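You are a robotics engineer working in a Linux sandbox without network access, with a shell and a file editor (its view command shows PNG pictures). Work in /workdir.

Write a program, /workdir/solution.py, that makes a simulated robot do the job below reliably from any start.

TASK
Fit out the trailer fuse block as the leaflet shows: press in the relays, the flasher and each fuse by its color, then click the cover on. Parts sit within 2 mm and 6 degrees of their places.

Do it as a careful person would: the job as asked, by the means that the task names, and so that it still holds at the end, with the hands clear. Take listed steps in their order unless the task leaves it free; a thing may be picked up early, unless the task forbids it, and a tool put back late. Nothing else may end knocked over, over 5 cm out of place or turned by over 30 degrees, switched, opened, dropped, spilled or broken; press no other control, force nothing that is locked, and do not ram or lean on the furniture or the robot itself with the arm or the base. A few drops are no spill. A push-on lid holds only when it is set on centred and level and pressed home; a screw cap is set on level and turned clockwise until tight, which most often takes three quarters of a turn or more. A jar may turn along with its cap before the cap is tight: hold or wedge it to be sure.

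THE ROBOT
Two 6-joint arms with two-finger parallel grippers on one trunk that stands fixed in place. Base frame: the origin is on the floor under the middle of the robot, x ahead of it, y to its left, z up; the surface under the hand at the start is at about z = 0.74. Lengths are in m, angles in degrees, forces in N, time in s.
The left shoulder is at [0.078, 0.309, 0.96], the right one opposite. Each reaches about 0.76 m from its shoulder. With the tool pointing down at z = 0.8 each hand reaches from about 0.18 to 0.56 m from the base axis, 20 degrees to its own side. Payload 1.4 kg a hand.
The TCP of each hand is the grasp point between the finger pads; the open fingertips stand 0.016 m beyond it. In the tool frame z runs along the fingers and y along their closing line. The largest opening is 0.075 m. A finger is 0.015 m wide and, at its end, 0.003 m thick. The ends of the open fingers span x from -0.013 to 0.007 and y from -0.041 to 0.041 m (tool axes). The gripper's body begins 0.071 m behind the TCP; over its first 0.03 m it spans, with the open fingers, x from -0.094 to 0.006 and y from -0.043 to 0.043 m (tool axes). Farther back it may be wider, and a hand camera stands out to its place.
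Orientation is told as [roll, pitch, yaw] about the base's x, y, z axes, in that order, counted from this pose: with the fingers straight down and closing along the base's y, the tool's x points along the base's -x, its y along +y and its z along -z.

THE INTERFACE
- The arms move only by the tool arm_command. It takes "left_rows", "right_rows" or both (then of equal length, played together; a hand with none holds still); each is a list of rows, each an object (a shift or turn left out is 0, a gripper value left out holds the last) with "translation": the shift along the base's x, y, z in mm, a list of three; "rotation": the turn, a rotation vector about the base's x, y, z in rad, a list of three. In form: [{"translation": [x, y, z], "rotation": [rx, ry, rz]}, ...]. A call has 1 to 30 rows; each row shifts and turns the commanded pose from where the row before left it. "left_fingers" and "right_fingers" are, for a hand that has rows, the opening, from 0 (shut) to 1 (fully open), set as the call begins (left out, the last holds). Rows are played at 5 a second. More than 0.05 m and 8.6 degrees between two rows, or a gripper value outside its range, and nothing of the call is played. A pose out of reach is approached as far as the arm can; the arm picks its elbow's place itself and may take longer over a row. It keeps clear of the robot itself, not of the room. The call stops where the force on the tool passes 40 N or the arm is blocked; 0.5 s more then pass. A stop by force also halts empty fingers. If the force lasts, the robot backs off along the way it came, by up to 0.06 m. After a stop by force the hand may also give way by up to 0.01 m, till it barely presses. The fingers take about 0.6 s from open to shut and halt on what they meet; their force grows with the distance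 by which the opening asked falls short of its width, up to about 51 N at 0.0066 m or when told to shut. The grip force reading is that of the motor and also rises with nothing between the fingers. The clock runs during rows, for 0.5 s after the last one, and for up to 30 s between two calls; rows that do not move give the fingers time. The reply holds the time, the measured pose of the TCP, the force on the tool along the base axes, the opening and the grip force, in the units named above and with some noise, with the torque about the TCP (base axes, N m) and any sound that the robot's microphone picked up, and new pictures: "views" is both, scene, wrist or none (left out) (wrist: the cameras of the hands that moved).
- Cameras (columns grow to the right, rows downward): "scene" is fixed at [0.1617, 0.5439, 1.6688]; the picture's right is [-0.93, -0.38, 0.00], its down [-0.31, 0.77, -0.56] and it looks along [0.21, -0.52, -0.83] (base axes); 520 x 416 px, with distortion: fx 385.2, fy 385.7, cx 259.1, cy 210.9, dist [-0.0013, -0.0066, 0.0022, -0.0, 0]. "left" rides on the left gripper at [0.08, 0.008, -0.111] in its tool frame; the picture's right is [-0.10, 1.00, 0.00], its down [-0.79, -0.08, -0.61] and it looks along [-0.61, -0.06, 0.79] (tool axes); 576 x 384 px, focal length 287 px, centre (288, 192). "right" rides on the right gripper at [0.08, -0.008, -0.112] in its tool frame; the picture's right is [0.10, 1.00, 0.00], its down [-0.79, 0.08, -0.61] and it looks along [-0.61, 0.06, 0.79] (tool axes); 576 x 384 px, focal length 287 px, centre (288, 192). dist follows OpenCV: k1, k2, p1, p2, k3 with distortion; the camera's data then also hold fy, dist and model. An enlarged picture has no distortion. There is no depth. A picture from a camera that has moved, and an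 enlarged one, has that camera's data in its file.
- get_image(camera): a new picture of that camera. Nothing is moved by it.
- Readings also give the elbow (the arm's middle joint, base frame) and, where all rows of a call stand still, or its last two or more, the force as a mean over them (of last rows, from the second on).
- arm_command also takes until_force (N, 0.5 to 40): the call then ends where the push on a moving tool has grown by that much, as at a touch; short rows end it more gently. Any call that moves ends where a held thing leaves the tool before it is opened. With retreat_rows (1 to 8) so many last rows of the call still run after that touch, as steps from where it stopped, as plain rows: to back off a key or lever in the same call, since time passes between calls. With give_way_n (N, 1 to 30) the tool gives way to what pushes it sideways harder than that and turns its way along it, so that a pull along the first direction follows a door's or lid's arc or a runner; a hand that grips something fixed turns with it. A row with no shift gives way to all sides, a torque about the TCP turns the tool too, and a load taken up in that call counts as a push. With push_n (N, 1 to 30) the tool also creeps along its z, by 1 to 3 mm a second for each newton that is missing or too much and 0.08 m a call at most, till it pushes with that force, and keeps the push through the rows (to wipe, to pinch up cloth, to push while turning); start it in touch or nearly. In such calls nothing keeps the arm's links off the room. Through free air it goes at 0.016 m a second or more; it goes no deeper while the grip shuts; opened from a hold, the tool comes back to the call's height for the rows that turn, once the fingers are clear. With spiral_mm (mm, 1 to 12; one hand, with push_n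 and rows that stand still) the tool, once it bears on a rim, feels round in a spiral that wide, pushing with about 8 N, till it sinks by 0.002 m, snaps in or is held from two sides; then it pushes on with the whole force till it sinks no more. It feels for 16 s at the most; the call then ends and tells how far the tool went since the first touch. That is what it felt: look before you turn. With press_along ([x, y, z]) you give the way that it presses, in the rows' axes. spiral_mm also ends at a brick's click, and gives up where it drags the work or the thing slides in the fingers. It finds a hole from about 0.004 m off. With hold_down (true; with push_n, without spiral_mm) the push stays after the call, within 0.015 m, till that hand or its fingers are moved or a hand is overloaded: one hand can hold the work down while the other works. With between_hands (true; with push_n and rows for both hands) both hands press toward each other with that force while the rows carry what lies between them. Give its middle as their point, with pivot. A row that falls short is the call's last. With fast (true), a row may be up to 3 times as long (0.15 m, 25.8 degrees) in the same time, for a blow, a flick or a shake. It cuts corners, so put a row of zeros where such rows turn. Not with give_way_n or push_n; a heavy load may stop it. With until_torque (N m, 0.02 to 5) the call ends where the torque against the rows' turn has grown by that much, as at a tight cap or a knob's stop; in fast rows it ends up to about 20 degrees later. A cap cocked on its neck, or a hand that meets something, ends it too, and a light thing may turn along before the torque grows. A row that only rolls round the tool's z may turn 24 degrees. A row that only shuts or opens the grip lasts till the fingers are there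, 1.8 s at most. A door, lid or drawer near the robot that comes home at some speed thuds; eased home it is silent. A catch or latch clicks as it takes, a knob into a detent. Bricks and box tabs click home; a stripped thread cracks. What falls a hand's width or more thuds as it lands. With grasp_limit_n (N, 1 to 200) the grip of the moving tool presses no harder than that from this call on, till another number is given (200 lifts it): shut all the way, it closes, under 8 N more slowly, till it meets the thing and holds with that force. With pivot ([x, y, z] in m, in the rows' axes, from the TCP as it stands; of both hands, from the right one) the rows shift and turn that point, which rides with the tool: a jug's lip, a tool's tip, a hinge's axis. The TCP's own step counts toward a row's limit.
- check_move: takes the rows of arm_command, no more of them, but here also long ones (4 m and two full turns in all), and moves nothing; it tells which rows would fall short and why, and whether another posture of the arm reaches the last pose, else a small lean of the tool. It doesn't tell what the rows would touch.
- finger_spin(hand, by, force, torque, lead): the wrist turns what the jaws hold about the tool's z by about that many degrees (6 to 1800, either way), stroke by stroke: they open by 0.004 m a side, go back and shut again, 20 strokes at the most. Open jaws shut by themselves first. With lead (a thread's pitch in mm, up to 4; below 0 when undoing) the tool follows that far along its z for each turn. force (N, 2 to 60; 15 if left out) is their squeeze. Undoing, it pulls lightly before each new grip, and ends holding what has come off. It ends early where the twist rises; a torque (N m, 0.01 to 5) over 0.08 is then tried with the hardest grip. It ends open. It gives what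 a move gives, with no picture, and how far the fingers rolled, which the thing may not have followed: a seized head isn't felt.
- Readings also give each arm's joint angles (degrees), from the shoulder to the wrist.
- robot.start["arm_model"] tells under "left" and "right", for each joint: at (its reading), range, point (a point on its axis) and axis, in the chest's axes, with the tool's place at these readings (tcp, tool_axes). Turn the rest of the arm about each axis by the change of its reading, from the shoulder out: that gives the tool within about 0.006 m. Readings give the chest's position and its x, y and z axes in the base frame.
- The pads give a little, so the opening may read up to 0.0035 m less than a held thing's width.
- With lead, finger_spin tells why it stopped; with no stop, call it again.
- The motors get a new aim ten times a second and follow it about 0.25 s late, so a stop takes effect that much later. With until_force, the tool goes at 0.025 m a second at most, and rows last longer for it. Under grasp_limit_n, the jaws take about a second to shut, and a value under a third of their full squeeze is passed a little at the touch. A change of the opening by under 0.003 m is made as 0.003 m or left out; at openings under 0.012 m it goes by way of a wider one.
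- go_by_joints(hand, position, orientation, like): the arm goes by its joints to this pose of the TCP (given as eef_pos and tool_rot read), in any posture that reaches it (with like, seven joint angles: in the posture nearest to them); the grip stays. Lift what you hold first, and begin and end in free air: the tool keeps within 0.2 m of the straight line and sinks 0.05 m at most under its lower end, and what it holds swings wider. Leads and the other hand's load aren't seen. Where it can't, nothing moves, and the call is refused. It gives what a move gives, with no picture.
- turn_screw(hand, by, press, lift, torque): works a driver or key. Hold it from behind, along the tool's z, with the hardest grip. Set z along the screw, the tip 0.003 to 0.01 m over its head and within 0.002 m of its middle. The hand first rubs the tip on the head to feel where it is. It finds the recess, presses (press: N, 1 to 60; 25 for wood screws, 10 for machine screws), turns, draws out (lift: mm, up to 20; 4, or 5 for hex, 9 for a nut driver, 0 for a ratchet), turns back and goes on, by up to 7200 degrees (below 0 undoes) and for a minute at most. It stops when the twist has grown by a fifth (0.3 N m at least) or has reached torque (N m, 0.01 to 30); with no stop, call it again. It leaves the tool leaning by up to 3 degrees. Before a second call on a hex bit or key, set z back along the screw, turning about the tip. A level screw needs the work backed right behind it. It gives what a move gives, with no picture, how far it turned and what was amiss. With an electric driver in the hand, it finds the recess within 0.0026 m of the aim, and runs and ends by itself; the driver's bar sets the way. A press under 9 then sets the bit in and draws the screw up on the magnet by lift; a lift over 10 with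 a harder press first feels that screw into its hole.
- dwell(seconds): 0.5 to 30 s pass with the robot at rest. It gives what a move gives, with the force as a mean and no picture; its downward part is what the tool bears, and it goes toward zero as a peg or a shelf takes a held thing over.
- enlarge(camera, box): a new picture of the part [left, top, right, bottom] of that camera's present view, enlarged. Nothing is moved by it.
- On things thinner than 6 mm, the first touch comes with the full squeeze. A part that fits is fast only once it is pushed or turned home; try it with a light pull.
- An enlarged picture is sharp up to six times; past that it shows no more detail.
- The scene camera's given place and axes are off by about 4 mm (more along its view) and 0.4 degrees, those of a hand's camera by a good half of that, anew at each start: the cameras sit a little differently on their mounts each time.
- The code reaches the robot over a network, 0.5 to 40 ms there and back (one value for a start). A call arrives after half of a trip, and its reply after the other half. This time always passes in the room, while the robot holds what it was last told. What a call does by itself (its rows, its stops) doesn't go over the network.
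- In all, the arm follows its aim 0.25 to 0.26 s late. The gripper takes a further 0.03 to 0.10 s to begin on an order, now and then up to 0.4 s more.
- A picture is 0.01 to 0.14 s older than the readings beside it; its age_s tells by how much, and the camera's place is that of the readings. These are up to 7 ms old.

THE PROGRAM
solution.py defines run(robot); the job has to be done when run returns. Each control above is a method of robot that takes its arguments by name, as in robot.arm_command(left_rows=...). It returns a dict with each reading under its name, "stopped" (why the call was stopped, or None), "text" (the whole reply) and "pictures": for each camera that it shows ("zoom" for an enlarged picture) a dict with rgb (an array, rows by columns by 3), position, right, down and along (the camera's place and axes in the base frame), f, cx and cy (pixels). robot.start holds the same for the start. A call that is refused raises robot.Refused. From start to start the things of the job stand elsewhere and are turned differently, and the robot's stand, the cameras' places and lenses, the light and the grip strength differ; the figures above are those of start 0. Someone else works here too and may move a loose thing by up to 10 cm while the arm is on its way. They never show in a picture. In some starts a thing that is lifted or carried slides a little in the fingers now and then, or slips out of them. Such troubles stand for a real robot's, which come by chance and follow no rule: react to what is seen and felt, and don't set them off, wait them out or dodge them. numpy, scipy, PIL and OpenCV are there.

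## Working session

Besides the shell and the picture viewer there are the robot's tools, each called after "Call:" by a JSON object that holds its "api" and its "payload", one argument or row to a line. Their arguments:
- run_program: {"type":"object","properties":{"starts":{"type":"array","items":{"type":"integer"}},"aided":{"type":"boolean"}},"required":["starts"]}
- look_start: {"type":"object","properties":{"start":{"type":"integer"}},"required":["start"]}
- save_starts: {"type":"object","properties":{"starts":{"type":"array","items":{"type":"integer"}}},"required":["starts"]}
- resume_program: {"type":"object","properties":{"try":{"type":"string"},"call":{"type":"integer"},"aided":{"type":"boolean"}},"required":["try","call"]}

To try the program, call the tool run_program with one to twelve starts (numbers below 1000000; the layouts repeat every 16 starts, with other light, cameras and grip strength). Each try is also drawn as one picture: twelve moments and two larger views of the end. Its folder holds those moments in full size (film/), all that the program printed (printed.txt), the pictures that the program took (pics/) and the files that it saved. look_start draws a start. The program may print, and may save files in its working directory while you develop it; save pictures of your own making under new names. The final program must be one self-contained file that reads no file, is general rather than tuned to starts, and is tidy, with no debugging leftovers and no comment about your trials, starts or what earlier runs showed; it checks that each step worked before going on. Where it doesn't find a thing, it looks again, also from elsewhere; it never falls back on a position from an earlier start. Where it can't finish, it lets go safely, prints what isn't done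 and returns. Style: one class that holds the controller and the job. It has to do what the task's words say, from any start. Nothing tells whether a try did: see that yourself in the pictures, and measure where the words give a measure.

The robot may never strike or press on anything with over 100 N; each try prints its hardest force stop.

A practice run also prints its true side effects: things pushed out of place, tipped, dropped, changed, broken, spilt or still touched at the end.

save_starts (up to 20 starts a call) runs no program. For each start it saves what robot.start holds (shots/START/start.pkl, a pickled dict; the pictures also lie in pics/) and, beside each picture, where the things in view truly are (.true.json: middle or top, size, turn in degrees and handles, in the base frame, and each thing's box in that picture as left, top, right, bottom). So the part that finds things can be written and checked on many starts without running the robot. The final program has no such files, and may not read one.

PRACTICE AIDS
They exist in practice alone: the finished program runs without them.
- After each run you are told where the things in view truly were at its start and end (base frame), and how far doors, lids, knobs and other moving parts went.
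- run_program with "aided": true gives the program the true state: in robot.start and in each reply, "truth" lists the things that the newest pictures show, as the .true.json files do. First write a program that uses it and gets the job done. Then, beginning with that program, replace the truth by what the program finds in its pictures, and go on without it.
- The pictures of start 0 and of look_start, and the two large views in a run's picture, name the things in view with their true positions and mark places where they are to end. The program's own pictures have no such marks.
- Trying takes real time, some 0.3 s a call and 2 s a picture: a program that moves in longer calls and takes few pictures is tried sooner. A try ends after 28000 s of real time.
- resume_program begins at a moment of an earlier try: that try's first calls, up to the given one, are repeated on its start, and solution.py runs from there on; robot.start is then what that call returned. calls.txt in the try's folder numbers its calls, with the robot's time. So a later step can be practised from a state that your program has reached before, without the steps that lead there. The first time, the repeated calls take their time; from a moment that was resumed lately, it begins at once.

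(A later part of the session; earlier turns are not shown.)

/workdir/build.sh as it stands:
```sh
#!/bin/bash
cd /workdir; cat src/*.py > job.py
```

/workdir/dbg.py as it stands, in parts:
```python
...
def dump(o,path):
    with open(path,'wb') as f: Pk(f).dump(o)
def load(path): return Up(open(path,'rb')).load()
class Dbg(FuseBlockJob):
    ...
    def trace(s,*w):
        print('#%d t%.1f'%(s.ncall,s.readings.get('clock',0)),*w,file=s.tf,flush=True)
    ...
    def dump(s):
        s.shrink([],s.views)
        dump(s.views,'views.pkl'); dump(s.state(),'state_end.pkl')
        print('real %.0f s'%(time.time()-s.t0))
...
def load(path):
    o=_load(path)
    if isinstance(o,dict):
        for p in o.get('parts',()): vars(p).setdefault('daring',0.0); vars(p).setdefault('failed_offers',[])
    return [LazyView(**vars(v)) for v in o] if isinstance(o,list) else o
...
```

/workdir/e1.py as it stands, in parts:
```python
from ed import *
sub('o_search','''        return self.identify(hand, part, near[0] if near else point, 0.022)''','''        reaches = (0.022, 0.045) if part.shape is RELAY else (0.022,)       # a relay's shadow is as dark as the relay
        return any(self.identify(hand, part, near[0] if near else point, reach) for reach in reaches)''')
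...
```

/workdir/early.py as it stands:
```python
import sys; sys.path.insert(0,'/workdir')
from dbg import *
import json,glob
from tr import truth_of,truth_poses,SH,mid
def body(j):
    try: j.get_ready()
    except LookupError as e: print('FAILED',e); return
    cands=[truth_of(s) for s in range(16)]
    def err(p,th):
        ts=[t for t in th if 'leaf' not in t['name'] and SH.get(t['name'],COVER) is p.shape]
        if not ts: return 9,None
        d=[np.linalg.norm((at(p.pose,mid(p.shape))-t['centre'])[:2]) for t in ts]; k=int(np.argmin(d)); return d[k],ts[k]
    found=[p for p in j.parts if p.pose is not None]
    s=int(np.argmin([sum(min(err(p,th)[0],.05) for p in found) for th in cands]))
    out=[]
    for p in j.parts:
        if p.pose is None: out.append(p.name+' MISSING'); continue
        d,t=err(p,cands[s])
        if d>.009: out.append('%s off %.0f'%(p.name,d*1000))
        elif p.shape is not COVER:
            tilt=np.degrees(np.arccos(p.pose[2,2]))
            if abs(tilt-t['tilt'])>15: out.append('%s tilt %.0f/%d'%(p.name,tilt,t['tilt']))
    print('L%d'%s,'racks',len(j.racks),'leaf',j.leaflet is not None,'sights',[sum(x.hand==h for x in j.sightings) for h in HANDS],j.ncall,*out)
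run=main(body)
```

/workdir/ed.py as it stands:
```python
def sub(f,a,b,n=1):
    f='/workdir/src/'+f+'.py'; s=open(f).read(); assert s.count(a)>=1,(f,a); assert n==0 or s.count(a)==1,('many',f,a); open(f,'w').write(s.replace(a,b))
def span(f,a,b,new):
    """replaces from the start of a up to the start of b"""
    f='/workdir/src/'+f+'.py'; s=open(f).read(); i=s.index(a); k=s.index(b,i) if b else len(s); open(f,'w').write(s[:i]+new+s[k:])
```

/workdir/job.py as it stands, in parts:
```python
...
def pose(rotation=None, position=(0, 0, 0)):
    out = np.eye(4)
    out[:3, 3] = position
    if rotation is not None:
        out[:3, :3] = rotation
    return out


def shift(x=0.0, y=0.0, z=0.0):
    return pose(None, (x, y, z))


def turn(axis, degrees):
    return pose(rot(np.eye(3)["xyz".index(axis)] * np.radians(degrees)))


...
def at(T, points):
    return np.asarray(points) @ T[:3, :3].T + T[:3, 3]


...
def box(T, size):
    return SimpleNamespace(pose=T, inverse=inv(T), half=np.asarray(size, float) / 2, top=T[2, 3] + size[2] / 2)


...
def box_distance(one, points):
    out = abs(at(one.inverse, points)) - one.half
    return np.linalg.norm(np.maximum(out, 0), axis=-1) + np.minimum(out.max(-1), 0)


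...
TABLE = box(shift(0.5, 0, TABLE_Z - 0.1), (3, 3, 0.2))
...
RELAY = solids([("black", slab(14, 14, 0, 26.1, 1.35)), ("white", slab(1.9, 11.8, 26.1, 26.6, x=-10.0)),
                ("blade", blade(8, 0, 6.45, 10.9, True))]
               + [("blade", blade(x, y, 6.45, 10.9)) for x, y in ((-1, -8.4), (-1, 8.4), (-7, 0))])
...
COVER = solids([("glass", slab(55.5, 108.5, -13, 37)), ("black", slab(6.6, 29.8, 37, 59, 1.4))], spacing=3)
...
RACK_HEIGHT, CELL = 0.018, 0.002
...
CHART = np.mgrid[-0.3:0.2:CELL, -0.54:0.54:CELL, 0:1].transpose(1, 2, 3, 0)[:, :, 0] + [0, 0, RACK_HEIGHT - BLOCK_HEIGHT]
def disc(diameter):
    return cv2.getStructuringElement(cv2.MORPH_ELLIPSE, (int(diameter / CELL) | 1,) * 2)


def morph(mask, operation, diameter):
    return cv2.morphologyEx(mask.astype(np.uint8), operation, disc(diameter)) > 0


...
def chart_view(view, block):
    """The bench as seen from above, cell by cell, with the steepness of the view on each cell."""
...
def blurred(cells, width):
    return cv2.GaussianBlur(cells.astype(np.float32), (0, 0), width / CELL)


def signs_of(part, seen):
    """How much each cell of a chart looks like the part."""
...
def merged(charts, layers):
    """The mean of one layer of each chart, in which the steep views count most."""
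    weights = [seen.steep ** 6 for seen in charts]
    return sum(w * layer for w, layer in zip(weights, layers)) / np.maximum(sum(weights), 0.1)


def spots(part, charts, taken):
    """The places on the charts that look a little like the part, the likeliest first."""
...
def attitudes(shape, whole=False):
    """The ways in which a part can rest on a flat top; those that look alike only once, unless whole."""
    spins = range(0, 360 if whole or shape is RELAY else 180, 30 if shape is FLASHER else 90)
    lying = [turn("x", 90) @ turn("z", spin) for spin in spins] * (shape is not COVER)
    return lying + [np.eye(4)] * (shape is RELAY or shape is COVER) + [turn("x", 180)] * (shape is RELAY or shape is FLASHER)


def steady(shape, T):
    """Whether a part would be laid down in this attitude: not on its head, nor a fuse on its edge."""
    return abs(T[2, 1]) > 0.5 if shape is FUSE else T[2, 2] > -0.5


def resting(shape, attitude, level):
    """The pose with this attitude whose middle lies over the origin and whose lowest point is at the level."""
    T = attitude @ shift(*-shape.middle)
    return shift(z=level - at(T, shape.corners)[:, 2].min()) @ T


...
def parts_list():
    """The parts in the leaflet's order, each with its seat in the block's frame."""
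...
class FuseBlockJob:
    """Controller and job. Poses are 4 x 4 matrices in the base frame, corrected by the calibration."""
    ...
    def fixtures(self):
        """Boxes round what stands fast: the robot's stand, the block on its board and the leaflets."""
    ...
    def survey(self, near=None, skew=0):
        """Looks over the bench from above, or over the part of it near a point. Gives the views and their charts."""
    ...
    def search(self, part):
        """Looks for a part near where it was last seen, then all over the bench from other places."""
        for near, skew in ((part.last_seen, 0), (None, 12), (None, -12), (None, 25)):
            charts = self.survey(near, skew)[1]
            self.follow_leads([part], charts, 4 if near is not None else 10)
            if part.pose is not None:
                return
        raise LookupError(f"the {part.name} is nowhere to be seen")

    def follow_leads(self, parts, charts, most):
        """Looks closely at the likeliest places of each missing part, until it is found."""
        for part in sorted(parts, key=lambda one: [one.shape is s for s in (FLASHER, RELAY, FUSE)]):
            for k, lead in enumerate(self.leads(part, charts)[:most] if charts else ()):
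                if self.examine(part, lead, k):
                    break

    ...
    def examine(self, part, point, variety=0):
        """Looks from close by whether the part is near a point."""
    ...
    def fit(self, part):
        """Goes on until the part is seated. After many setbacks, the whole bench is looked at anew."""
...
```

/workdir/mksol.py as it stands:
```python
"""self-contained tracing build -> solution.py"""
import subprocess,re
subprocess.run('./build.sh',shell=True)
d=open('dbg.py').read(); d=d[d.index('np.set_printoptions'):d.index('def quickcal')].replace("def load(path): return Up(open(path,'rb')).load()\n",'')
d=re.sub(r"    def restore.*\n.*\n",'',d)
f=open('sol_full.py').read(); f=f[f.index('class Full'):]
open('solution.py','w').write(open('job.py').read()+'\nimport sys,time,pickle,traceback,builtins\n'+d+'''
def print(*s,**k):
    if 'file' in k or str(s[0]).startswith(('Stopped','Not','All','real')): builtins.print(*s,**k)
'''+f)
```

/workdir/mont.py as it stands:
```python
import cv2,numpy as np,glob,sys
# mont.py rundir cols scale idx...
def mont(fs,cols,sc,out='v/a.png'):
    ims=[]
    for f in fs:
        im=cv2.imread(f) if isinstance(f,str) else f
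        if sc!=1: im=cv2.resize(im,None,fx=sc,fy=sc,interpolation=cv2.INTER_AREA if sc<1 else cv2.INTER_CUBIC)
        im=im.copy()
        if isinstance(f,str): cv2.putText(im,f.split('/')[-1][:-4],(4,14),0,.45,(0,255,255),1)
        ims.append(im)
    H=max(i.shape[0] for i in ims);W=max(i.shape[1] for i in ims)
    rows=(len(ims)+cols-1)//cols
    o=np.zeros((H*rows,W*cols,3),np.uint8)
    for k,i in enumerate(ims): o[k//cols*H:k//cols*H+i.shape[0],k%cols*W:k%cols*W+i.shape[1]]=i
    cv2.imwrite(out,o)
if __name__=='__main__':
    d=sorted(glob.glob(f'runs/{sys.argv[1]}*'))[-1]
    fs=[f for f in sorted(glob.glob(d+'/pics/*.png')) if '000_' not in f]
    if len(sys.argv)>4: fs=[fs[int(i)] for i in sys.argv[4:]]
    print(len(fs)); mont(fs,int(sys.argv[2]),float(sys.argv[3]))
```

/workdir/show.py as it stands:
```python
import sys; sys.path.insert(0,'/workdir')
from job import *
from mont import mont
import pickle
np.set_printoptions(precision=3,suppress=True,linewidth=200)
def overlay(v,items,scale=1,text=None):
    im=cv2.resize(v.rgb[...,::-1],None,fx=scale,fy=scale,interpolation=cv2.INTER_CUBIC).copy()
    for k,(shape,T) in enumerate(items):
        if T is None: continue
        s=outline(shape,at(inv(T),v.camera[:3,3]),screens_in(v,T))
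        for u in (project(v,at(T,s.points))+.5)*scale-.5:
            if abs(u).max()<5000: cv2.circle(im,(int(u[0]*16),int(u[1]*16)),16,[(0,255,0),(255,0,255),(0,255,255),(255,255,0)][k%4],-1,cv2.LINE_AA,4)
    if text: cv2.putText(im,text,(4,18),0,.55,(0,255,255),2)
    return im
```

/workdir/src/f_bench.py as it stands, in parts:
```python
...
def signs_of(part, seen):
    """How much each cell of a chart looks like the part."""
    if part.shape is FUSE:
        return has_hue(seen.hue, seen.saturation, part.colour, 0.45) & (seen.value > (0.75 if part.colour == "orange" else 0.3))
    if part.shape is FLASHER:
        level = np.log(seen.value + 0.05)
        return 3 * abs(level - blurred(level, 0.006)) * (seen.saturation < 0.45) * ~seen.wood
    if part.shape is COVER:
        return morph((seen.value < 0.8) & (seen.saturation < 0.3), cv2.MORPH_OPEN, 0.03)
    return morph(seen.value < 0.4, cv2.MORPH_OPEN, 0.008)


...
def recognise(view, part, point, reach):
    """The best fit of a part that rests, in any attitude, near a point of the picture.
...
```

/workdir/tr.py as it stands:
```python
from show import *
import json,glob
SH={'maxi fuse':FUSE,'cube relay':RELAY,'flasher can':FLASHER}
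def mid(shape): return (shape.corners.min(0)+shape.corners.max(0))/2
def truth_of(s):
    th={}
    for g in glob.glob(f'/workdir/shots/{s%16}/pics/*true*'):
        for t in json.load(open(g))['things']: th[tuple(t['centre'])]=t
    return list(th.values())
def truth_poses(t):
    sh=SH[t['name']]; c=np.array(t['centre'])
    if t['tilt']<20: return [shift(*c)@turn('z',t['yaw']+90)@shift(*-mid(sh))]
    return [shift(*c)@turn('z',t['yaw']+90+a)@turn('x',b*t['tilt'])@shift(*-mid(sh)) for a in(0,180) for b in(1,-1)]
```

View /workdir/v/b.png

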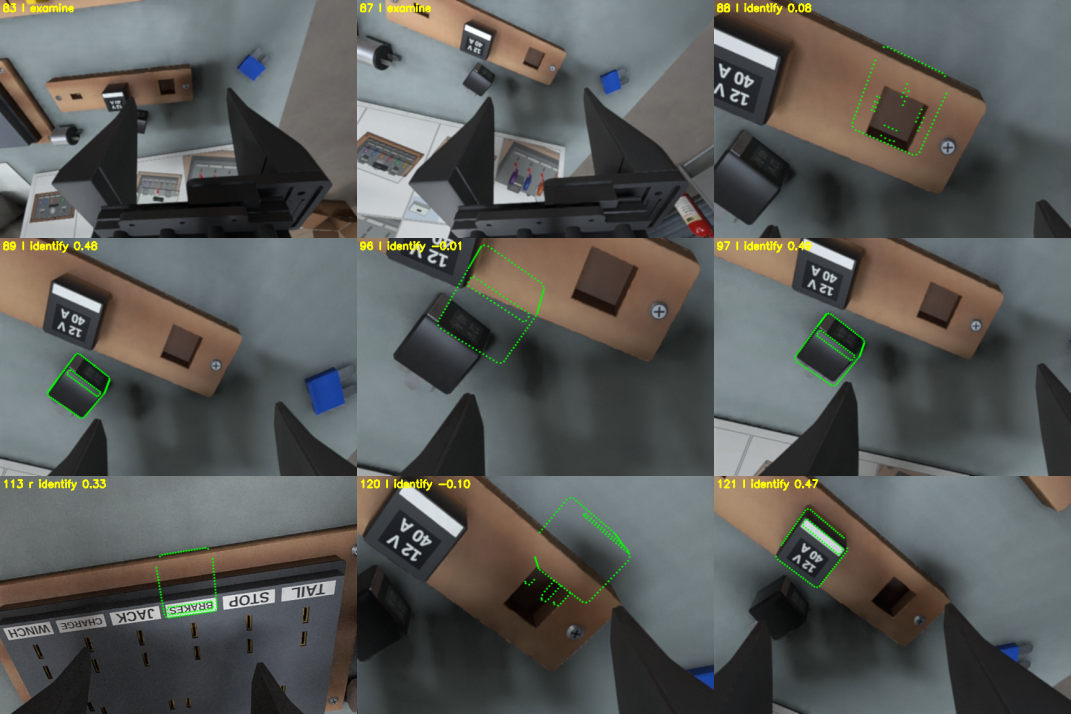

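View /workdir/v/a.png

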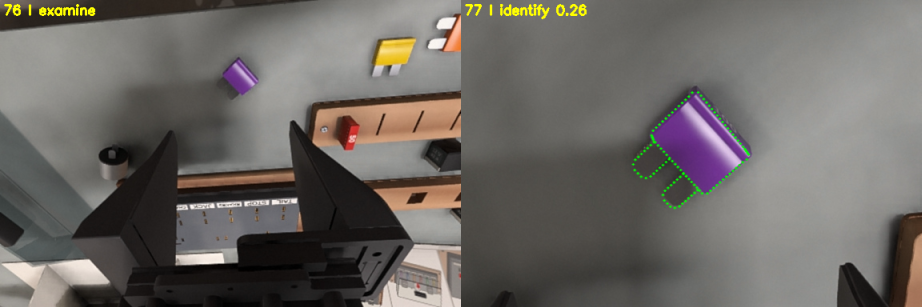

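```bash
cd /workdir && cat > t63.py <<'EOF'
from dbg import *
import glob
d=glob.glob(f'runs/{sys.argv[1]}')[0]; V=[v for v in load(d+'/views.pkl') if v.who=='survey']; S=load(d+'/state_end.pkl'); B=S['block']
charts=[chart_view(v,B) for v in V]
p=[p for p in parts_list() if p.name==sys.argv[2]][0]
val=merged(charts,[c.value for c in charts]); sg=merged(charts,[signs_of(p,c) for c in charts]); bench=blurred(merged(charts,[c.bare|c.wood for c in charts]),.025)
cov=np.max([c.steep for c in charts],0)
im=np.vstack([np.hstack([val*.8,sg]),np.hstack([bench,cov])]); cv2.imwrite('v/a.png',np.clip(im*255,0,255).astype(np.uint8))
print(len(V),[c.white.round() for c in charts]); print(at(B,spots(p,charts,np.zeros(CHART.shape[:2],bool)))[:12,:2].round(3).tolist())
from show import mont
mont([np.ascontiguousarray(v.rgb[...,::-1]) for v in V],4,.45); import shutil; shutil.copy('v/a.png','v/b.png'); cv2.imwrite('v/a.png',np.clip(im*255,0,255).astype(np.uint8))
EOF
python3 t63.py 046_start152 "left relay"
```

```text
9 [array([131., 140., 141.], dtype=float32), array([139., 148., 149.], dtype=float32), array([128., 140., 143.], dtype=float32), array([128., 135., 136.], dtype=float32), array([141., 154., 158.], dtype=float32), array([139., 152., 157.], dtype=float32), array([107., 114., 115.], dtype=float32), array([132., 140., 141.], dtype=float32), array([140., 152., 156.], dtype=float32)]
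[[0.437, -0.46], [0.396, -0.166], [0.396, -0.264], [0.432, -0.21], [0.394, 0.17], [0.397, -0.416], [0.428, 0.15], [0.279, 0.051], [0.403, -0.074], [0.459, -0.072], [0.489, 0.096], [0.337, 0.024]]
```

View /workdir/v/a.png

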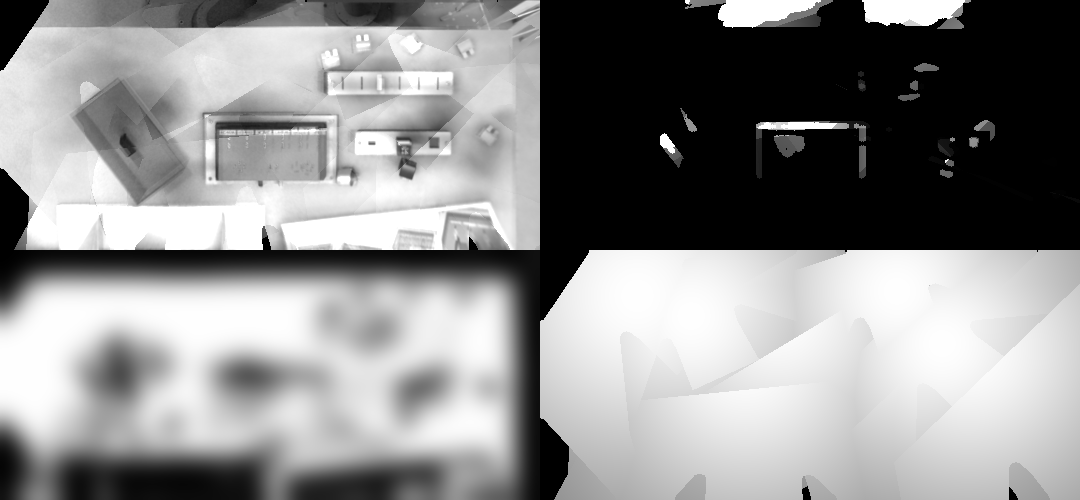

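View /workdir/v/b.png

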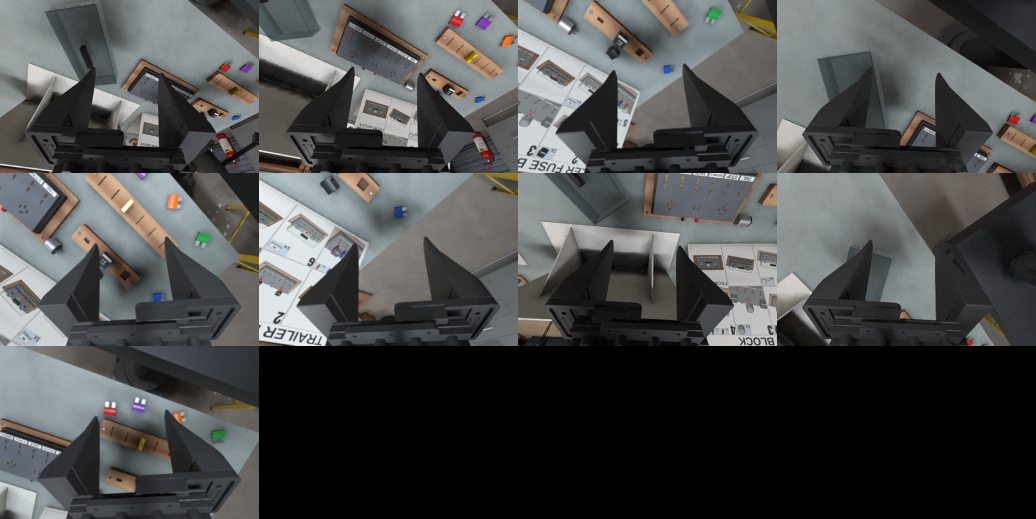

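```bash
cd /workdir && export OMP_NUM_THREADS=1 && cat > t64.py <<'EOF'
from dbg import *
import glob,itertools
from tr import truth_of,SH
D=[]
for d in sorted(glob.glob('runs/0[234]*_start*')):
    if int(d[5:8])<24 or not os.path.exists(d+'/views.pkl'): continue
    try: V=load(d+'/views.pkl'); S=load(d+'/state_end.pkl')
    except Exception as e: continue
    if not any(getattr(v,'who','')=='learn_arm' for v in V): continue
    V=list(itertools.takewhile(lambda v:v.who=='survey',itertools.dropwhile(lambda v:v.who!='survey',V)))
    s=int(d.split('start')[1])
    if len(V)<5 or S.get('block') is None or any(x['s']==s for x in D): continue
    charts=[chart_view(v,S['block']) for v in V]
    for c in charts:
        for k in('steep','hue','saturation','value'): setattr(c,k,getattr(c,k).astype(np.float16))
    D.append(dict(s=s,charts=charts,block=S['block'],leaflet=S['leaflet'],racks=S['racks']))
pickle.dump(D,open('charts.pkl','wb')); print(len(D),[x['s'] for x in D])
EOF
python3 t64.py; ls -la charts.pkl
```

```text
55 [71, 72, 75, 76, 77, 80, 81, 83, 84, 85, 89, 90, 92, 101, 108, 124, 94, 112, 113, 114, 140, 115, 116, 118, 128, 119, 120, 121, 122, 123, 125, 126, 127, 129, 130, 131, 132, 133, 134, 135, 136, 138, 139, 141, 142, 143, 144, 145, 148, 149, 150, 151, 152, 154, 155]
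-rw-r--r-- 1 agent agent 738703752 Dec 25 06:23 charts.pkl
```

```bash
cd /workdir && export OMP_NUM_THREADS=1 && cat > t65.py <<'EOF'
from dbg import *
import job
from tr import truth_of,SH
D=pickle.load(open('charts.pkl','rb'))
def A(c): return morph(c.value<.4,cv2.MORPH_OPEN,.008)
def rel(c,dia=.05): 
    v=c.value+.03; return v/cv2.morphologyEx(v,cv2.MORPH_CLOSE,cv2.getStructuringElement(cv2.MORPH_RECT,(int(dia/CELL)|1,)*2))
def edge(c):
    l=np.log(c.value+.05); return abs(l-blurred(l,.004))
def B(c): return cv2.morphologyEx(np.clip((.6-c.value)/.3,0,1),cv2.MORPH_OPEN,disc(.008))*(c.saturation<.4)
def C(c): return np.clip((.65-rel(c))/.3,0,1)*(c.saturation<.4)*(c.value<.65)
def E(c): return np.clip((.65-c.value)/.3,0,1)*(c.saturation<.4)*np.clip(blurred(edge(c),.006)/.12,0,1)
def F(c): return np.clip((.65-c.value)/.3,0,1)*(c.saturation<.3)*np.clip(blurred(edge(c),.006)/.08,0,1)**2
def G(c): return np.clip((.7-c.value)/.3,0,1)*(c.saturation<.3)*np.clip(blurred(edge(c),.008)/.1,0,1)**2
R={f.__name__:[] for f in (A,B,C,E,F,G)}
for x in D:
    for c in x['charts']:
        for k in('steep','hue','saturation','value'): setattr(c,k,getattr(c,k).astype(np.float32))
    th=truth_of(x['s']); j=FuseBlockJob.__new__(FuseBlockJob); j.block=x['block']; j.leaflet=x['leaflet']
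    boxes=j.fixtures()
    for t in th:
        if t['name']=='maxi fuse': boxes.append(box(shift(*t['centre']),(.03,.03,.01)))
        if t['name']=='fuse cover': boxes.append(box(shift(*t['centre'])@turn('z',t['yaw']+90),(.111,.217,.072)))
    taken=np.any([box_distance(b,at(j.block,CHART))<.012 for b in boxes],0); rl=[t['centre'] for t in th if t['name']=='cube relay']
    for f in (A,B,C,E,F,G):
        job.signs_of=lambda p,c: f(c)
        sp=at(j.block,spots(parts_list()[0],x['charts'],taken))
        for r in rl:
            d=np.linalg.norm((sp-r)[:,:2],axis=1); k=np.flatnonzero(d<.03); R[f.__name__].append((int(k[0]) if len(k) else 99,float(d[k[0]]) if len(k) else .03,x['s']))
    x['charts']=None
for n,r in R.items():
    a=np.array(r); print(n,np.bincount(np.minimum(a[:,0],9).astype(int),minlength=10),'dist %.1f'%(a[:,1].mean()*1000),[(int(s),int(k)) for k,_,s in r if k>3][:14])
EOF
python3 t65.py
```

```text
A [53 44  7  2  1  0  0  0  1  2] dist 11.3 [(76, 99), (92, 8), (108, 4), (152, 99)]
B [53 46  5  1  1  1  1  0  0  2] dist 10.3 [(76, 9), (92, 5), (108, 4), (120, 99), (152, 6)]
C [55 52  0  0  0  0  0  0  0  3] dist 10.4 [(72, 99), (136, 99), (152, 99)]
E [55 48  3  1  0  0  0  0  0  3] dist 11.2 [(72, 99), (136, 99), (152, 99)]
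F [55 49  0  1  1  0  0  0  0  4] dist 11.8 [(72, 99), (76, 4), (120, 99), (136, 99), (152, 99)]
G [55 50  1  0  0  0  0  0  0  4] dist 11.3 [(72, 99), (120, 99), (136, 99), (152, 99)]
```

```bash
cd /workdir && export OMP_NUM_THREADS=1 && grep -n "morph(seen.value < 0.4" -B8 src/f_bench.py | head -14; python3 - <<'EOF'
from ed import *
sub('f_bench',"""    return morph(seen.value < 0.4, cv2.MORPH_OPEN, 0.008)""","""    around = cv2.morphologyEx(seen.value, cv2.MORPH_CLOSE, np.ones((int(0.05 / CELL) | 1,) * 2))
    return np.clip((0.65 - (seen.value + 0.03) / (around + 0.03)) / 0.3, 0, 1) * (seen.saturation < 0.4) * (seen.value < 0.65)""")
EOF
./build.sh; cat > t66.py <<'EOF'
from dbg import *
from tr import truth_of,SH
D=pickle.load(open('charts.pkl','rb'))
R={'relay':[],'flasher':[],'cover':[]}
for x in D:
    for c in x['charts']:
        for k in('steep','hue','saturation','value'): setattr(c,k,getattr(c,k).astype(np.float32))
    th=[t for t in truth_of(x['s']) if t['name'] in SH or t['name']=='fuse cover']; j=FuseBlockJob.__new__(FuseBlockJob); j.block=x['block']; j.leaflet=x['leaflet']
    def bx(t): return box(shift(*t['centre'])@turn('z',t['yaw']+90),(.111,.217,.072) if 'cover' in t['name'] else (.03,.03,.03))
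    for t in th:
        if 'maxi' in t['name']: continue
        n=[k for k in R if k in t['name']][0]
        boxes=j.fixtures()+([] if n=='cover' else [bx(u) for u in th if u is not t and (n=='flasher' or 'flasher' not in u['name'])])+(x['racks'] if n=='flasher' else [])
        taken=np.any([box_distance(b,at(j.block,CHART))<.012 for b in boxes],0)
        sp=at(j.block,spots([p for p in parts_list() if n in p.name][0],x['charts'],taken))
        d=np.linalg.norm((sp-t['centre'])[:,:2],axis=1); k=np.flatnonzero(d<(.06 if n=='cover' else .03)); R[n].append((int(k[0]) if len(k) else 99,float(d[k[0]]) if len(k) else .03,x['s']))
    x['charts']=None
for n,r in R.items():
    a=np.array(r); print(n,np.bincount(np.minimum(a[:,0],9).astype(int),minlength=10),'dist %.1f'%(a[:,1].mean()*1000),[(int(s),int(k)) for k,_,s in r if k>1][:14])
EOF
python3 t66.py
```

```text
81-    """How much each cell of a chart looks like the part."""
82-    if part.shape is FUSE:
83-        return has_hue(seen.hue, seen.saturation, part.colour, 0.45) & (seen.value > (0.75 if part.colour == "orange" else 0.3))
84-    if part.shape is FLASHER:
85-        level = np.log(seen.value + 0.05)
86-        return 3 * abs(level - blurred(level, 0.006)) * (seen.saturation < 0.45) * ~seen.wood
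87-    if part.shape is COVER:
88-        return morph((seen.value < 0.8) & (seen.saturation < 0.3), cv2.MORPH_OPEN, 0.03)
89:    return morph(seen.value < 0.4, cv2.MORPH_OPEN, 0.008)
relay [110   0   0   0   0   0   0   0   0   0] dist 9.6 []
flasher [38 10  2  1  3  1  0  0  0  0] dist 8.4 [(101, 3), (118, 4), (123, 2), (134, 4), (136, 2), (149, 4), (150, 5)]
cover [53  0  0  0  0  0  0  0  0  2] dist 18.1 [(92, 99), (108, 99)]
```

```bash
cd /workdir && export OMP_NUM_THREADS=1 && python3 - <<'EOF'
from ed import *
sub('o_search',"""        for near, skew in ((part.last_seen, 0), (None, 12), (None, -12), (None, 25)):
            charts = self.survey(near, skew)[1]
            self.follow_leads([part], charts, 4 if near is not None else 10)""","""        for k, (near, skew) in enumerate(((part.last_seen, 0), (None, 12), (None, -12), (None, 25))):
            charts = self.survey(near, skew)[1]
            self.follow_leads([part], charts, 4 if near is not None else 10, k + 1)""")
sub('o_search',"def follow_leads(self, parts, charts, most):","def follow_leads(self, parts, charts, most, variety=0):")
sub('o_search',"if self.examine(part, lead, k):","if self.examine(part, lead, variety + k):")
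EOF
./build.sh; python3 - <<'EOF'
from dbg import *
from tr import truth_of
print([t for t in truth_of(12) if 'cover' in t['name']])
import glob
for d in glob.glob('runs/0*_start92')+glob.glob('runs/0*_start108')+glob.glob('runs/0*_start140'):
    print(d); os.system(f'grep "identify cover" {d}/trace.txt | head -3 | cut -c1-140')
EOF
```

```text
#64 t86.2 identify cover right [ 0.444 -0.491  0.758] (np.float64(0.6), [430.0, -429.1, 750.5, 0.9, 0.0, 173.5])
#62 t92.2 identify cover right [ 0.413 -0.49   0.758] (np.float64(0.65), [432.6, -430.3, 750.4, 1.3, -0.0, 173.8])
#64 t107.2 identify cover right [ 0.437 -0.429  0.758] (np.float64(0.6), [430.2, -429.9, 751.8, 2.6, 0.9, 173.3])
[{'name': 'fuse cover', 'centre': [0.437, -0.429, 0.776], 'size': [0.217, 0.111, 0.072], 'yaw': -96.0, 'tilt': 0, 'foot_top_z': [0.74, 0.812]}]
runs/029_start92
runs/033_start108
runs/032_start108
runs/031_start108
runs/035_start140
```

```bash
cd /workdir && export OMP_NUM_THREADS=1 && grep -n "def rests_in" -A8 src/f_bench.py && cat > t67.py <<'EOF'
from dbg import *
import glob,itertools,job
from tr import truth_of,SH,mid,truth_poses
seen=set(); n=0; bad=0
for d in sorted(glob.glob('runs/0[234]*_start*')):
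    s=int(d.split('start')[1])
    if int(d[5:8])<28 or s in seen or not os.path.exists(d+'/views.pkl'): continue
    V=load(d+'/views.pkl')
    if not any(getattr(v,'who','')=='learn_arm' for v in V): continue
    seen.add(s)
    for v in itertools.takewhile(lambda v:v.who!='sight',V):
        if v.who=='identify' and v.shape is RELAY and getattr(v,'fit',None) and v.fit.rating>.25:
            c=at(v.fit.pose,RELAY.middle); ts=[t for t in truth_of(s) if t['name']=='cube relay']; t=min(ts,key=lambda t:np.linalg.norm(c-t['centre']))
            f=recognise(v,parts_list()[0],c,.022) if len(sys.argv)>1 else v.fit
            if not f: print(s,v.call,'none'); continue
            e=np.linalg.norm((at(f.pose,mid(RELAY))-t['centre'])[:2]); a=min(np.degrees(np.arccos(np.clip(T[:3,2]@f.pose[:3,2],-1,1))) for T in truth_poses(t))
            n+=1
            if a>20 or e>.02: bad+=1; print(s,v.call,'r %.2f e %.0f a %.0f up %.1f'%(f.rating,e*1000,a,f.pose[2,2]))
print(n,bad)
EOF
python3 t67.py
```

```text
232:def rests_in(view, shape, point, reach):
233-    """How a part may rest near a point: (its pose over the origin, the top under it, whether that is usual)."""
234-    rests = []
235-    for top in [TABLE] + [one for one in view.tops if beside_box(one, point) < reach]:
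236-        rests += [(resting(shape, T, top.top), top, top is TABLE and steady(shape, T)) for T in attitudes(shape)]
237-        rests += [(shift(z=top.top), top, top is not view.tops[-1])] if top is not TABLE else []
238-    return rests
239-
240-
85 91 r 0.27 e 309 a 87 up 1.0
135 164 r 0.39 e 10 a 90 up 1.0
135 191 r 0.37 e 10 a 89 up 1.0
152 89 r 0.48 e 11 a 88 up 1.0
152 97 r 0.49 e 17 a 86 up 1.0
152 112 r 0.28 e 249 a 5 up 1.0
152 113 r 0.33 e 250 a 5 up 1.0
152 116 r 0.30 e 349 a 5 up 1.0
127 8
```

```bash
cd /workdir && export OMP_NUM_THREADS=1 && python3 - <<'EOF'
from ed import *
sub('f_bench',"""        rests += [(resting(shape, T, top.top), top, top is TABLE and steady(shape, T)) for T in attitudes(shape)]""",
"""        rests += [(resting(shape, T, top.top), top, top is TABLE and steady(shape, T) and (T[2, 2] < 0.5 or shape is COVER))
                  for T in attitudes(shape)]""")
EOF
./build.sh; time python3 t67.py x
```

```text
85 91 r 0.27 e 309 a 87 up 1.0
152 97 r 0.20 e 17 a 87 up 1.0
152 112 r 0.02 e 253 a 4 up 1.0
152 113 r 0.34 e 250 a 4 up 1.0
152 116 r 0.16 e 356 a 92 up -0.0
127 5
real	2m54.027s
user	2m53.096s
sys	0m0.777s
```

```bash
cd /workdir && rm -rf runs/046_*/pics charts.pkl; python3 mksol.py; cat sm.py | head -30
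```

```text
import sys,re,glob
for d in sorted(sum((glob.glob('runs/'+a+'*') for a in sys.argv[1:]),[])):
    out=[]; line=''; last=None; t0=0
    for l in open(d+'/trace.txt'):
        l=re.sub(r'np\.float64\(([^)]*)\)',r'\1',l); w=l.split()
        if not l.startswith('#') or len(w)<3: 
            if l.strip(): line+=' '+l.strip()[:80]
            continue
        k=w[2]; s=None; nums=lambda x:[float(v) for v in re.findall(r'-?\d+\.?\d*',x)]
        if k=='CHECKPOINT': t=float(w[1][1:]); out.append(f'{w[3][:4]} {w[0]} {t-t0:.0f}s:'+line); line=''; t0=t; continue
        if k=='plan': i=[i for i,x in enumerate(w) if x in('left','right') and re.match(r'[\d.]+|inf',w[i-1])][0]; s='P'+w[i-1].split('.')[0]+w[i][0]
        elif k=='identify': s='i' if 'None' in l or nums(l.split('(')[1])[0]<.33 else 'I'
        elif k=='meeting': s='M'+w[3].split('.')[0]
        elif k=='staging': s='S'+w[3].split('.')[0]
        elif k=='shut': s='g'+w[3][0]+'%.0f'%max(map(abs,nums(l.split('off')[1])[:3]))
        elif k=='entered?': v=nums(l.split('?')[1]); s='E' if v[2]<-2 else 'e(%.0f,%.0f,%.0f)'%tuple(v)
        elif 'heard' in l and k!='SETBACK': s='*'+l.split('heard:')[1].strip("'] \n")
        elif k=='SETBACK': s=f'[{w[0]} '+' '.join(w[4+(w[4] in('fuse','relay')):])[:22]+']'
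        elif k=='stopped': s=f'<{w[0]} stop '+' '.join(w[4:])[:30]+'>'
        elif k=='still': s='~'
        elif k=='travel' and 'False' in l: s='X'
        if s and not (k=='SETBACK' and last==s.split(' ',1)[1]): line+=' '+s
        if s: last=s.split(' ',1)[1] if k=='SETBACK' else None
    print(d[5:]); [print('  ',o[:400]) for o in out+([line] if line else [])]
```

Call:
{"api": "run_program", "payload": {
  "starts": [156,157,158,168],
  "aided": true
}}

```text
start 156: the program ran to its end; ended at 1086 s after 899 calls; force stops 0; side effects: none; picture: runs/047_start156/film.png
truly, at the start (base frame, m): maxi fuse middle [0.265, 0.091, 0.763], turned -90.0 degrees; maxi fuse middle [0.199, 0.248, 0.744], turned 85.0 degrees; maxi fuse middle [0.213, -0.059, 0.744], turned -142.0 degrees; maxi fuse middle [0.191, 0.175, 0.744], turned 125.0 degrees; maxi fuse middle [0.268, 0.32, 0.744], turned 34.0 degrees; maxi fuse middle [0.196, 0.059, 0.744], turned -35.0 degrees; cube relay middle [0.326, 0.291, 0.754], turned -120.0 degrees; cube relay middle [0.345, 0.187, 0.758], turned 138.0 degrees; flasher can middle [0.309, -0.008, 0.755], turned 86.0 degrees; fuse cover middle [0.437, -0.429, 0.776], turned -96.0 degrees; fuse leaflet middle [0.659, 0.11, 0.873], turned -93.0 degrees
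truly, at the end (base frame, m): maxi fuse middle [0.377, -0.045, 0.781], turned -90.0 degrees; maxi fuse middle [0.377, -0.079, 0.781], turned 90.0 degrees; maxi fuse middle [0.377, -0.113, 0.781], turned 90.0 degrees; maxi fuse middle [0.376, -0.147, 0.781], turned 90.0 degrees; maxi fuse middle [0.377, -0.181, 0.781], turned 90.0 degrees; maxi fuse middle [0.377, -0.215, 0.781], turned 90.0 degrees; cube relay middle [0.425, -0.065, 0.784], turned -90.0 degrees; cube relay middle [0.425, -0.195, 0.784], turned -89.0 degrees; flasher can middle [0.425, -0.13, 0.786], turned 92.0 degrees; fuse cover middle [0.4, -0.13, 0.8], turned -90.0 degrees; motor leaflet middle [0.616, -0.35, 0.873], turned 90.0 degrees; fuse leaflet middle [0.659, 0.11, 0.873], turned -93.0 degrees
All parts are pressed in and the cover is on.
real 1328 s

start 157: the program ran to its end; ended at 859 s after 791 calls; force stops 0; side effects: none; picture: runs/047_start157/film.png
truly, at the start (base frame, m): maxi fuse middle [0.328, -0.05, 0.744], turned 21.0 degrees; maxi fuse middle [0.487, 0.287, 0.744], turned 1.0 degrees; maxi fuse middle [0.54, 0.037, 0.744], turned 55.0 degrees; maxi fuse middle [0.3, 0.082, 0.744], turned 66.0 degrees; maxi fuse middle [0.309, 0.236, 0.744], turned -81.0 degrees; maxi fuse middle [0.365, 0.053, 0.763], turned -90.0 degrees; cube relay middle [0.422, 0.147, 0.754], turned 1.0 degrees; cube relay middle [0.574, 0.15, 0.754], turned -129.0 degrees; flasher can middle [0.347, -0.146, 0.755], turned 143.0 degrees; fuse cover middle [0.434, -0.417, 0.776], turned 171.0 degrees; fuse leaflet middle [0.727, 0.097, 0.873], turned -88.0 degrees
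truly, at the end (base frame, m): maxi fuse middle [0.477, -0.045, 0.781], turned 90.0 degrees; maxi fuse middle [0.477, -0.079, 0.781], turned 90.0 degrees; maxi fuse middle [0.477, -0.113, 0.781], turned 90.0 degrees; maxi fuse middle [0.477, -0.147, 0.781], turned 90.0 degrees; maxi fuse middle [0.477, -0.181, 0.781], turned 90.0 degrees; maxi fuse middle [0.477, -0.215, 0.781], turned -90.0 degrees; cube relay middle [0.525, -0.195, 0.784], turned -90.0 degrees; cube relay middle [0.525, -0.065, 0.784], turned -90.0 degrees; flasher can middle [0.525, -0.13, 0.786], turned 91.0 degrees; fuse cover middle [0.5, -0.13, 0.8], turned -90.0 degrees
All parts are pressed in and the cover is on.
real 1058 s

start 158: the program ran to its end; ended at 811 s after 709 calls; force stops 0; side effects: none; picture: runs/047_start158/film.png
truly, at the start (base frame, m): maxi fuse middle [0.265, -0.009, 0.763], turned -90.0 degrees; maxi fuse middle [0.206, 0.176, 0.744], turned -109.0 degrees; maxi fuse middle [0.226, -0.164, 0.744], turned 97.0 degrees; maxi fuse middle [0.424, 0.169, 0.744], turned 18.0 degrees; maxi fuse middle [0.331, 0.065, 0.744], turned -126.0 degrees; maxi fuse middle [0.265, -0.047, 0.763], turned -90.0 degrees; cube relay middle [0.362, 0.212, 0.754], turned -179.0 degrees; cube relay middle [0.493, 0.043, 0.754], turned -48.0 degrees; flasher can middle [0.275, -0.318, 0.755], turned 141.0 degrees; fuse cover middle [0.31, -0.485, 0.776], turned 77.0 degrees; fuse leaflet middle [0.647, 0.0, 0.873], turned -92.0 degrees; motor leaflet middle [0.616, -0.45, 0.873], turned 90.0 degrees
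truly, at the end (base frame, m): maxi fuse middle [0.377, -0.145, 0.781], turned -90.0 degrees; maxi fuse middle [0.377, -0.179, 0.781], turned 90.0 degrees; maxi fuse middle [0.377, -0.213, 0.781], turned 90.0 degrees; maxi fuse middle [0.377, -0.247, 0.781], turned 90.0 degrees; maxi fuse middle [0.377, -0.281, 0.781], turned 90.0 degrees; maxi fuse middle [0.377, -0.315, 0.781], turned 90.0 degrees; cube relay middle [0.425, -0.295, 0.784], turned -89.0 degrees; cube relay middle [0.425, -0.165, 0.784], turned -90.0 degrees; flasher can middle [0.425, -0.23, 0.786], turned 90.0 degrees; fuse cover middle [0.4, -0.23, 0.8], turned 90.0 degrees; motor leaflet middle [0.616, -0.45, 0.873], turned 90.0 degrees
All parts are pressed in and the cover is on.
real 1016 s

start 168: the program ran to its end; ended at 948 s after 814 calls; force stops 0; side effects: none; picture: runs/047_start168/film.png
truly, at the start (base frame, m): maxi fuse middle [0.315, 0.041, 0.763], turned -90.0 degrees; maxi fuse middle [0.243, 0.218, 0.744], turned 28.0 degrees; maxi fuse middle [0.267, -0.057, 0.744], turned -167.0 degrees; maxi fuse middle [0.232, 0.109, 0.744], turned 128.0 degrees; maxi fuse middle [0.42, 0.262, 0.744], turned 140.0 degrees; maxi fuse middle [0.235, 0.007, 0.744], turned -174.0 degrees; cube relay middle [0.493, 0.092, 0.754], turned -19.0 degrees; cube relay middle [0.435, 0.085, 0.765], turned -90.0 degrees; flasher can middle [0.505, -0.025, 0.755], turned -6.0 degrees; fuse cover middle [0.421, -0.456, 0.776], turned -143.0 degrees; fuse leaflet middle [0.679, 0.065, 0.873], turned -84.0 degrees
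truly, at the end (base frame, m): maxi fuse middle [0.427, -0.095, 0.781], turned -90.0 degrees; maxi fuse middle [0.427, -0.129, 0.781], turned 90.0 degrees; maxi fuse middle [0.427, -0.163, 0.781], turned 90.0 degrees; maxi fuse middle [0.427, -0.197, 0.781], turned 90.0 degrees; maxi fuse middle [0.427, -0.231, 0.781], turned 90.0 degrees; maxi fuse middle [0.427, -0.265, 0.781], turned 90.0 degrees; cube relay middle [0.475, -0.115, 0.784], turned -90.0 degrees; cube relay middle [0.475, -0.245, 0.784], turned -90.0 degrees; flasher can middle [0.475, -0.18, 0.786], turned 87.0 degrees; fuse cover middle [0.45, -0.18, 0.8], turned -90.0 degrees; motor leaflet middle [0.666, -0.4, 0.873], turned 90.0 degrees
All parts are pressed in and the cover is on.
real 1167 s
```

```bash
cd /workdir && rm -rf runs/047_*/pics; python3 sm.py 047 | grep "\[\|<\|start\|e(" | cut -c1-260
```

```text
047_start156
   left #182 90s: P4l gl0 M1 gr0 e(-1,0,2) E *snap
   righ #265 117s: P8l I [#187 it isn't where it was ] P8l I [#192 it isn't where it was ] P9l I [#197 it isn't where it was ] P10l P11l gl3 M1 gr1 E *snap
   red #442 137s: P14l i [#338 it isn't where it was ] I P12l gl0 Minf S4 P3l gl1 M1 gr1 E *snap
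   purp #661 101s: P7l <#583 stop None ["left hand out of reach,> [#583 the grasp missed] P7l gl1 M1 [#611 the right hand couldn'] M2 gr1 E *snap
   oran #852 170s: I Pinfr [#745 no grasp reaches it] I P12l <#753 stop None ["left hand out of reach,> [#753 the way to it is barre] P13l gl0 Minf S3 P3l gl0 M1 gr1 E *snap
047_start157
   left #175 115s: P5l i i [#100 it isn't where it was ] I P5l gl1 M1 gr1 E *snap
   yell #554 96s: P3l gl1 M1 gr3 e(4,2,0) e(4,1,0) e(-3,1,0) E *snap
   blue #682 72s: P4l gl1 M1 gr1 e(2,3,0) E *snap
047_start158
047_start168
   purp #598 126s: P12l gl1 Minf S3 P3l gl1 M1 gr1 e(1,0,-2) E *snap
   oran #768 121s: P10l gl0 Minf S3 P3l gl1 M1 gr1 e(-1,-0,-1) E *snap
```

Call:
{"api": "run_program", "payload": {
  "starts": [159,160,161,162],
  "aided": true
}}

```text
start 159: the program ran to its end; ended at 1055 s after 589 calls; force stops 0; side effects: none; picture: runs/048_start159/film.png
truly, at the start (base frame, m): maxi fuse middle [0.387, -0.044, 0.744], turned 60.0 degrees; maxi fuse middle [0.412, 0.079, 0.744], turned -82.0 degrees; maxi fuse middle [0.406, -0.218, 0.744], turned -45.0 degrees; maxi fuse middle [0.516, -0.024, 0.744], turned 94.0 degrees; maxi fuse middle [0.506, 0.133, 0.744], turned 178.0 degrees; maxi fuse middle [0.512, -0.133, 0.744], turned 62.0 degrees; cube relay middle [0.555, 0.157, 0.754], turned 95.0 degrees; cube relay middle [0.585, 0.035, 0.765], turned -90.0 degrees; flasher can middle [0.475, -0.208, 0.755], turned -124.0 degrees; fuse cover middle [0.544, -0.516, 0.776], turned 154.0 degrees
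truly, at the end (base frame, m): maxi fuse middle [0.387, -0.044, 0.744], turned 60.0 degrees; maxi fuse middle [0.412, 0.079, 0.744], turned -82.0 degrees; maxi fuse middle [0.406, -0.218, 0.744], turned -45.0 degrees; maxi fuse middle [0.516, -0.024, 0.744], turned 94.0 degrees; maxi fuse middle [0.506, 0.133, 0.744], turned 178.0 degrees; maxi fuse middle [0.512, -0.133, 0.744], turned 62.0 degrees; cube relay middle [0.622, -0.149, 0.79], turned 21.0 degrees; cube relay middle [0.585, 0.035, 0.765], turned -90.0 degrees; flasher can middle [0.475, -0.208, 0.755], turned -124.0 degrees; fuse cover middle [0.544, -0.516, 0.776], turned 154.0 degrees
Stopped: the left relay could not be fitted.
Not fitted: left relay, right relay, flasher, red fuse, green fuse, yellow fuse, purple fuse, blue fuse, orange fuse, cover.
real 1179 s

start 160: the program ran to its end; ended at 949 s after 807 calls; force stops 0; side effects: none; picture: runs/048_start160/film.png
truly, at the start (base frame, m): maxi fuse middle [0.415, -0.009, 0.763], turned -90.0 degrees; maxi fuse middle [0.48, 0.136, 0.744], turned -150.0 degrees; maxi fuse middle [0.337, -0.203, 0.744], turned 54.0 degrees; maxi fuse middle [0.366, -0.085, 0.744], turned -177.0 degrees; maxi fuse middle [0.356, 0.002, 0.744], turned -105.0 degrees; maxi fuse middle [0.415, -0.047, 0.763], turned -90.0 degrees; cube relay middle [0.573, 0.213, 0.754], turned -8.0 degrees; cube relay middle [0.535, 0.035, 0.765], turned -90.0 degrees; flasher can middle [0.621, -0.041, 0.755], turned -15.0 degrees; fuse cover middle [0.516, -0.555, 0.776], turned 70.0 degrees
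truly, at the end (base frame, m): maxi fuse middle [0.527, -0.145, 0.781], turned -90.0 degrees; maxi fuse middle [0.527, -0.179, 0.781], turned 90.0 degrees; maxi fuse middle [0.527, -0.213, 0.781], turned 90.0 degrees; maxi fuse middle [0.527, -0.247, 0.781], turned 90.0 degrees; maxi fuse middle [0.528, -0.281, 0.781], turned 90.0 degrees; maxi fuse middle [0.527, -0.315, 0.781], turned -90.0 degrees; cube relay middle [0.575, -0.165, 0.784], turned -89.0 degrees; cube relay middle [0.575, -0.295, 0.784], turned -90.0 degrees; flasher can middle [0.575, -0.23, 0.786], turned 90.0 degrees; fuse cover middle [0.55, -0.23, 0.8], turned 90.0 degrees
All parts are pressed in and the cover is on.
real 1160 s

start 161: the program ran to its end; ended at 909 s after 792 calls; force stops 0; side effects: none; picture: runs/048_start161/film.png
truly, at the start (base frame, m): maxi fuse middle [0.302, 0.05, 0.744], turned -1.0 degrees; maxi fuse middle [0.301, 0.257, 0.744], turned 139.0 degrees; maxi fuse middle [0.365, 0.015, 0.763], turned -90.0 degrees; maxi fuse middle [0.285, 0.099, 0.744], turned -92.0 degrees; maxi fuse middle [0.316, 0.175, 0.744], turned -117.0 degrees; maxi fuse middle [0.311, -0.094, 0.744], turned -51.0 degrees; cube relay middle [0.529, 0.234, 0.754], turned 81.0 degrees; cube relay middle [0.415, 0.151, 0.754], turned 93.0 degrees; flasher can middle [0.389, -0.244, 0.755], turned -121.0 degrees; fuse cover middle [0.438, -0.386, 0.776], turned 10.0 degrees; fuse leaflet middle [0.703, 0.113, 0.873], turned -99.0 degrees
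truly, at the end (base frame, m): maxi fuse middle [0.477, -0.045, 0.781], turned -90.0 degrees; maxi fuse middle [0.477, -0.079, 0.781], turned 90.0 degrees; maxi fuse middle [0.477, -0.113, 0.781], turned -90.0 degrees; maxi fuse middle [0.477, -0.147, 0.781], turned 90.0 degrees; maxi fuse middle [0.477, -0.181, 0.781], turned 90.0 degrees; maxi fuse middle [0.477, -0.215, 0.781], turned 90.0 degrees; cube relay middle [0.525, -0.065, 0.784], turned -90.0 degrees; cube relay middle [0.525, -0.195, 0.784], turned -89.0 degrees; flasher can middle [0.525, -0.13, 0.786], turned -89.0 degrees; fuse cover middle [0.5, -0.13, 0.8], turned 90.0 degrees
All parts are pressed in and the cover is on.
real 1107 s

start 162: the program ran to its end; ended at 897 s after 827 calls; force stops 0; side effects: none; picture: runs/048_start162/film.png
truly, at the start (base frame, m): maxi fuse middle [0.355, 0.156, 0.744], turned -69.0 degrees; maxi fuse middle [0.543, 0.328, 0.744], turned 21.0 degrees; maxi fuse middle [0.462, -0.057, 0.744], turned -60.0 degrees; maxi fuse middle [0.469, 0.188, 0.744], turned 67.0 degrees; maxi fuse middle [0.435, 0.325, 0.744], turned -9.0 degrees; maxi fuse middle [0.44, 0.015, 0.744], turned 151.0 degrees; cube relay middle [0.486, 0.245, 0.754], turned 149.0 degrees; cube relay middle [0.535, 0.185, 0.765], turned -90.0 degrees; flasher can middle [0.353, 0.084, 0.755], turned -111.0 degrees; fuse cover middle [0.478, -0.345, 0.776], turned -45.0 degrees
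truly, at the end (base frame, m): maxi fuse middle [0.527, 0.005, 0.781], turned 90.0 degrees; maxi fuse middle [0.527, -0.029, 0.781], turned 90.0 degrees; maxi fuse middle [0.527, -0.063, 0.781], turned 90.0 degrees; maxi fuse middle [0.527, -0.097, 0.781], turned 90.0 degrees; maxi fuse middle [0.527, -0.131, 0.781], turned 90.0 degrees; maxi fuse middle [0.527, -0.165, 0.781], turned 90.0 degrees; cube relay middle [0.576, -0.015, 0.784], turned -89.0 degrees; cube relay middle [0.575, -0.145, 0.784], turned -89.0 degrees; flasher can middle [0.575, -0.08, 0.786], turned 92.0 degrees; fuse cover middle [0.55, -0.08, 0.8], turned -90.0 degrees
All parts are pressed in and the cover is on.
real 1103 s
```

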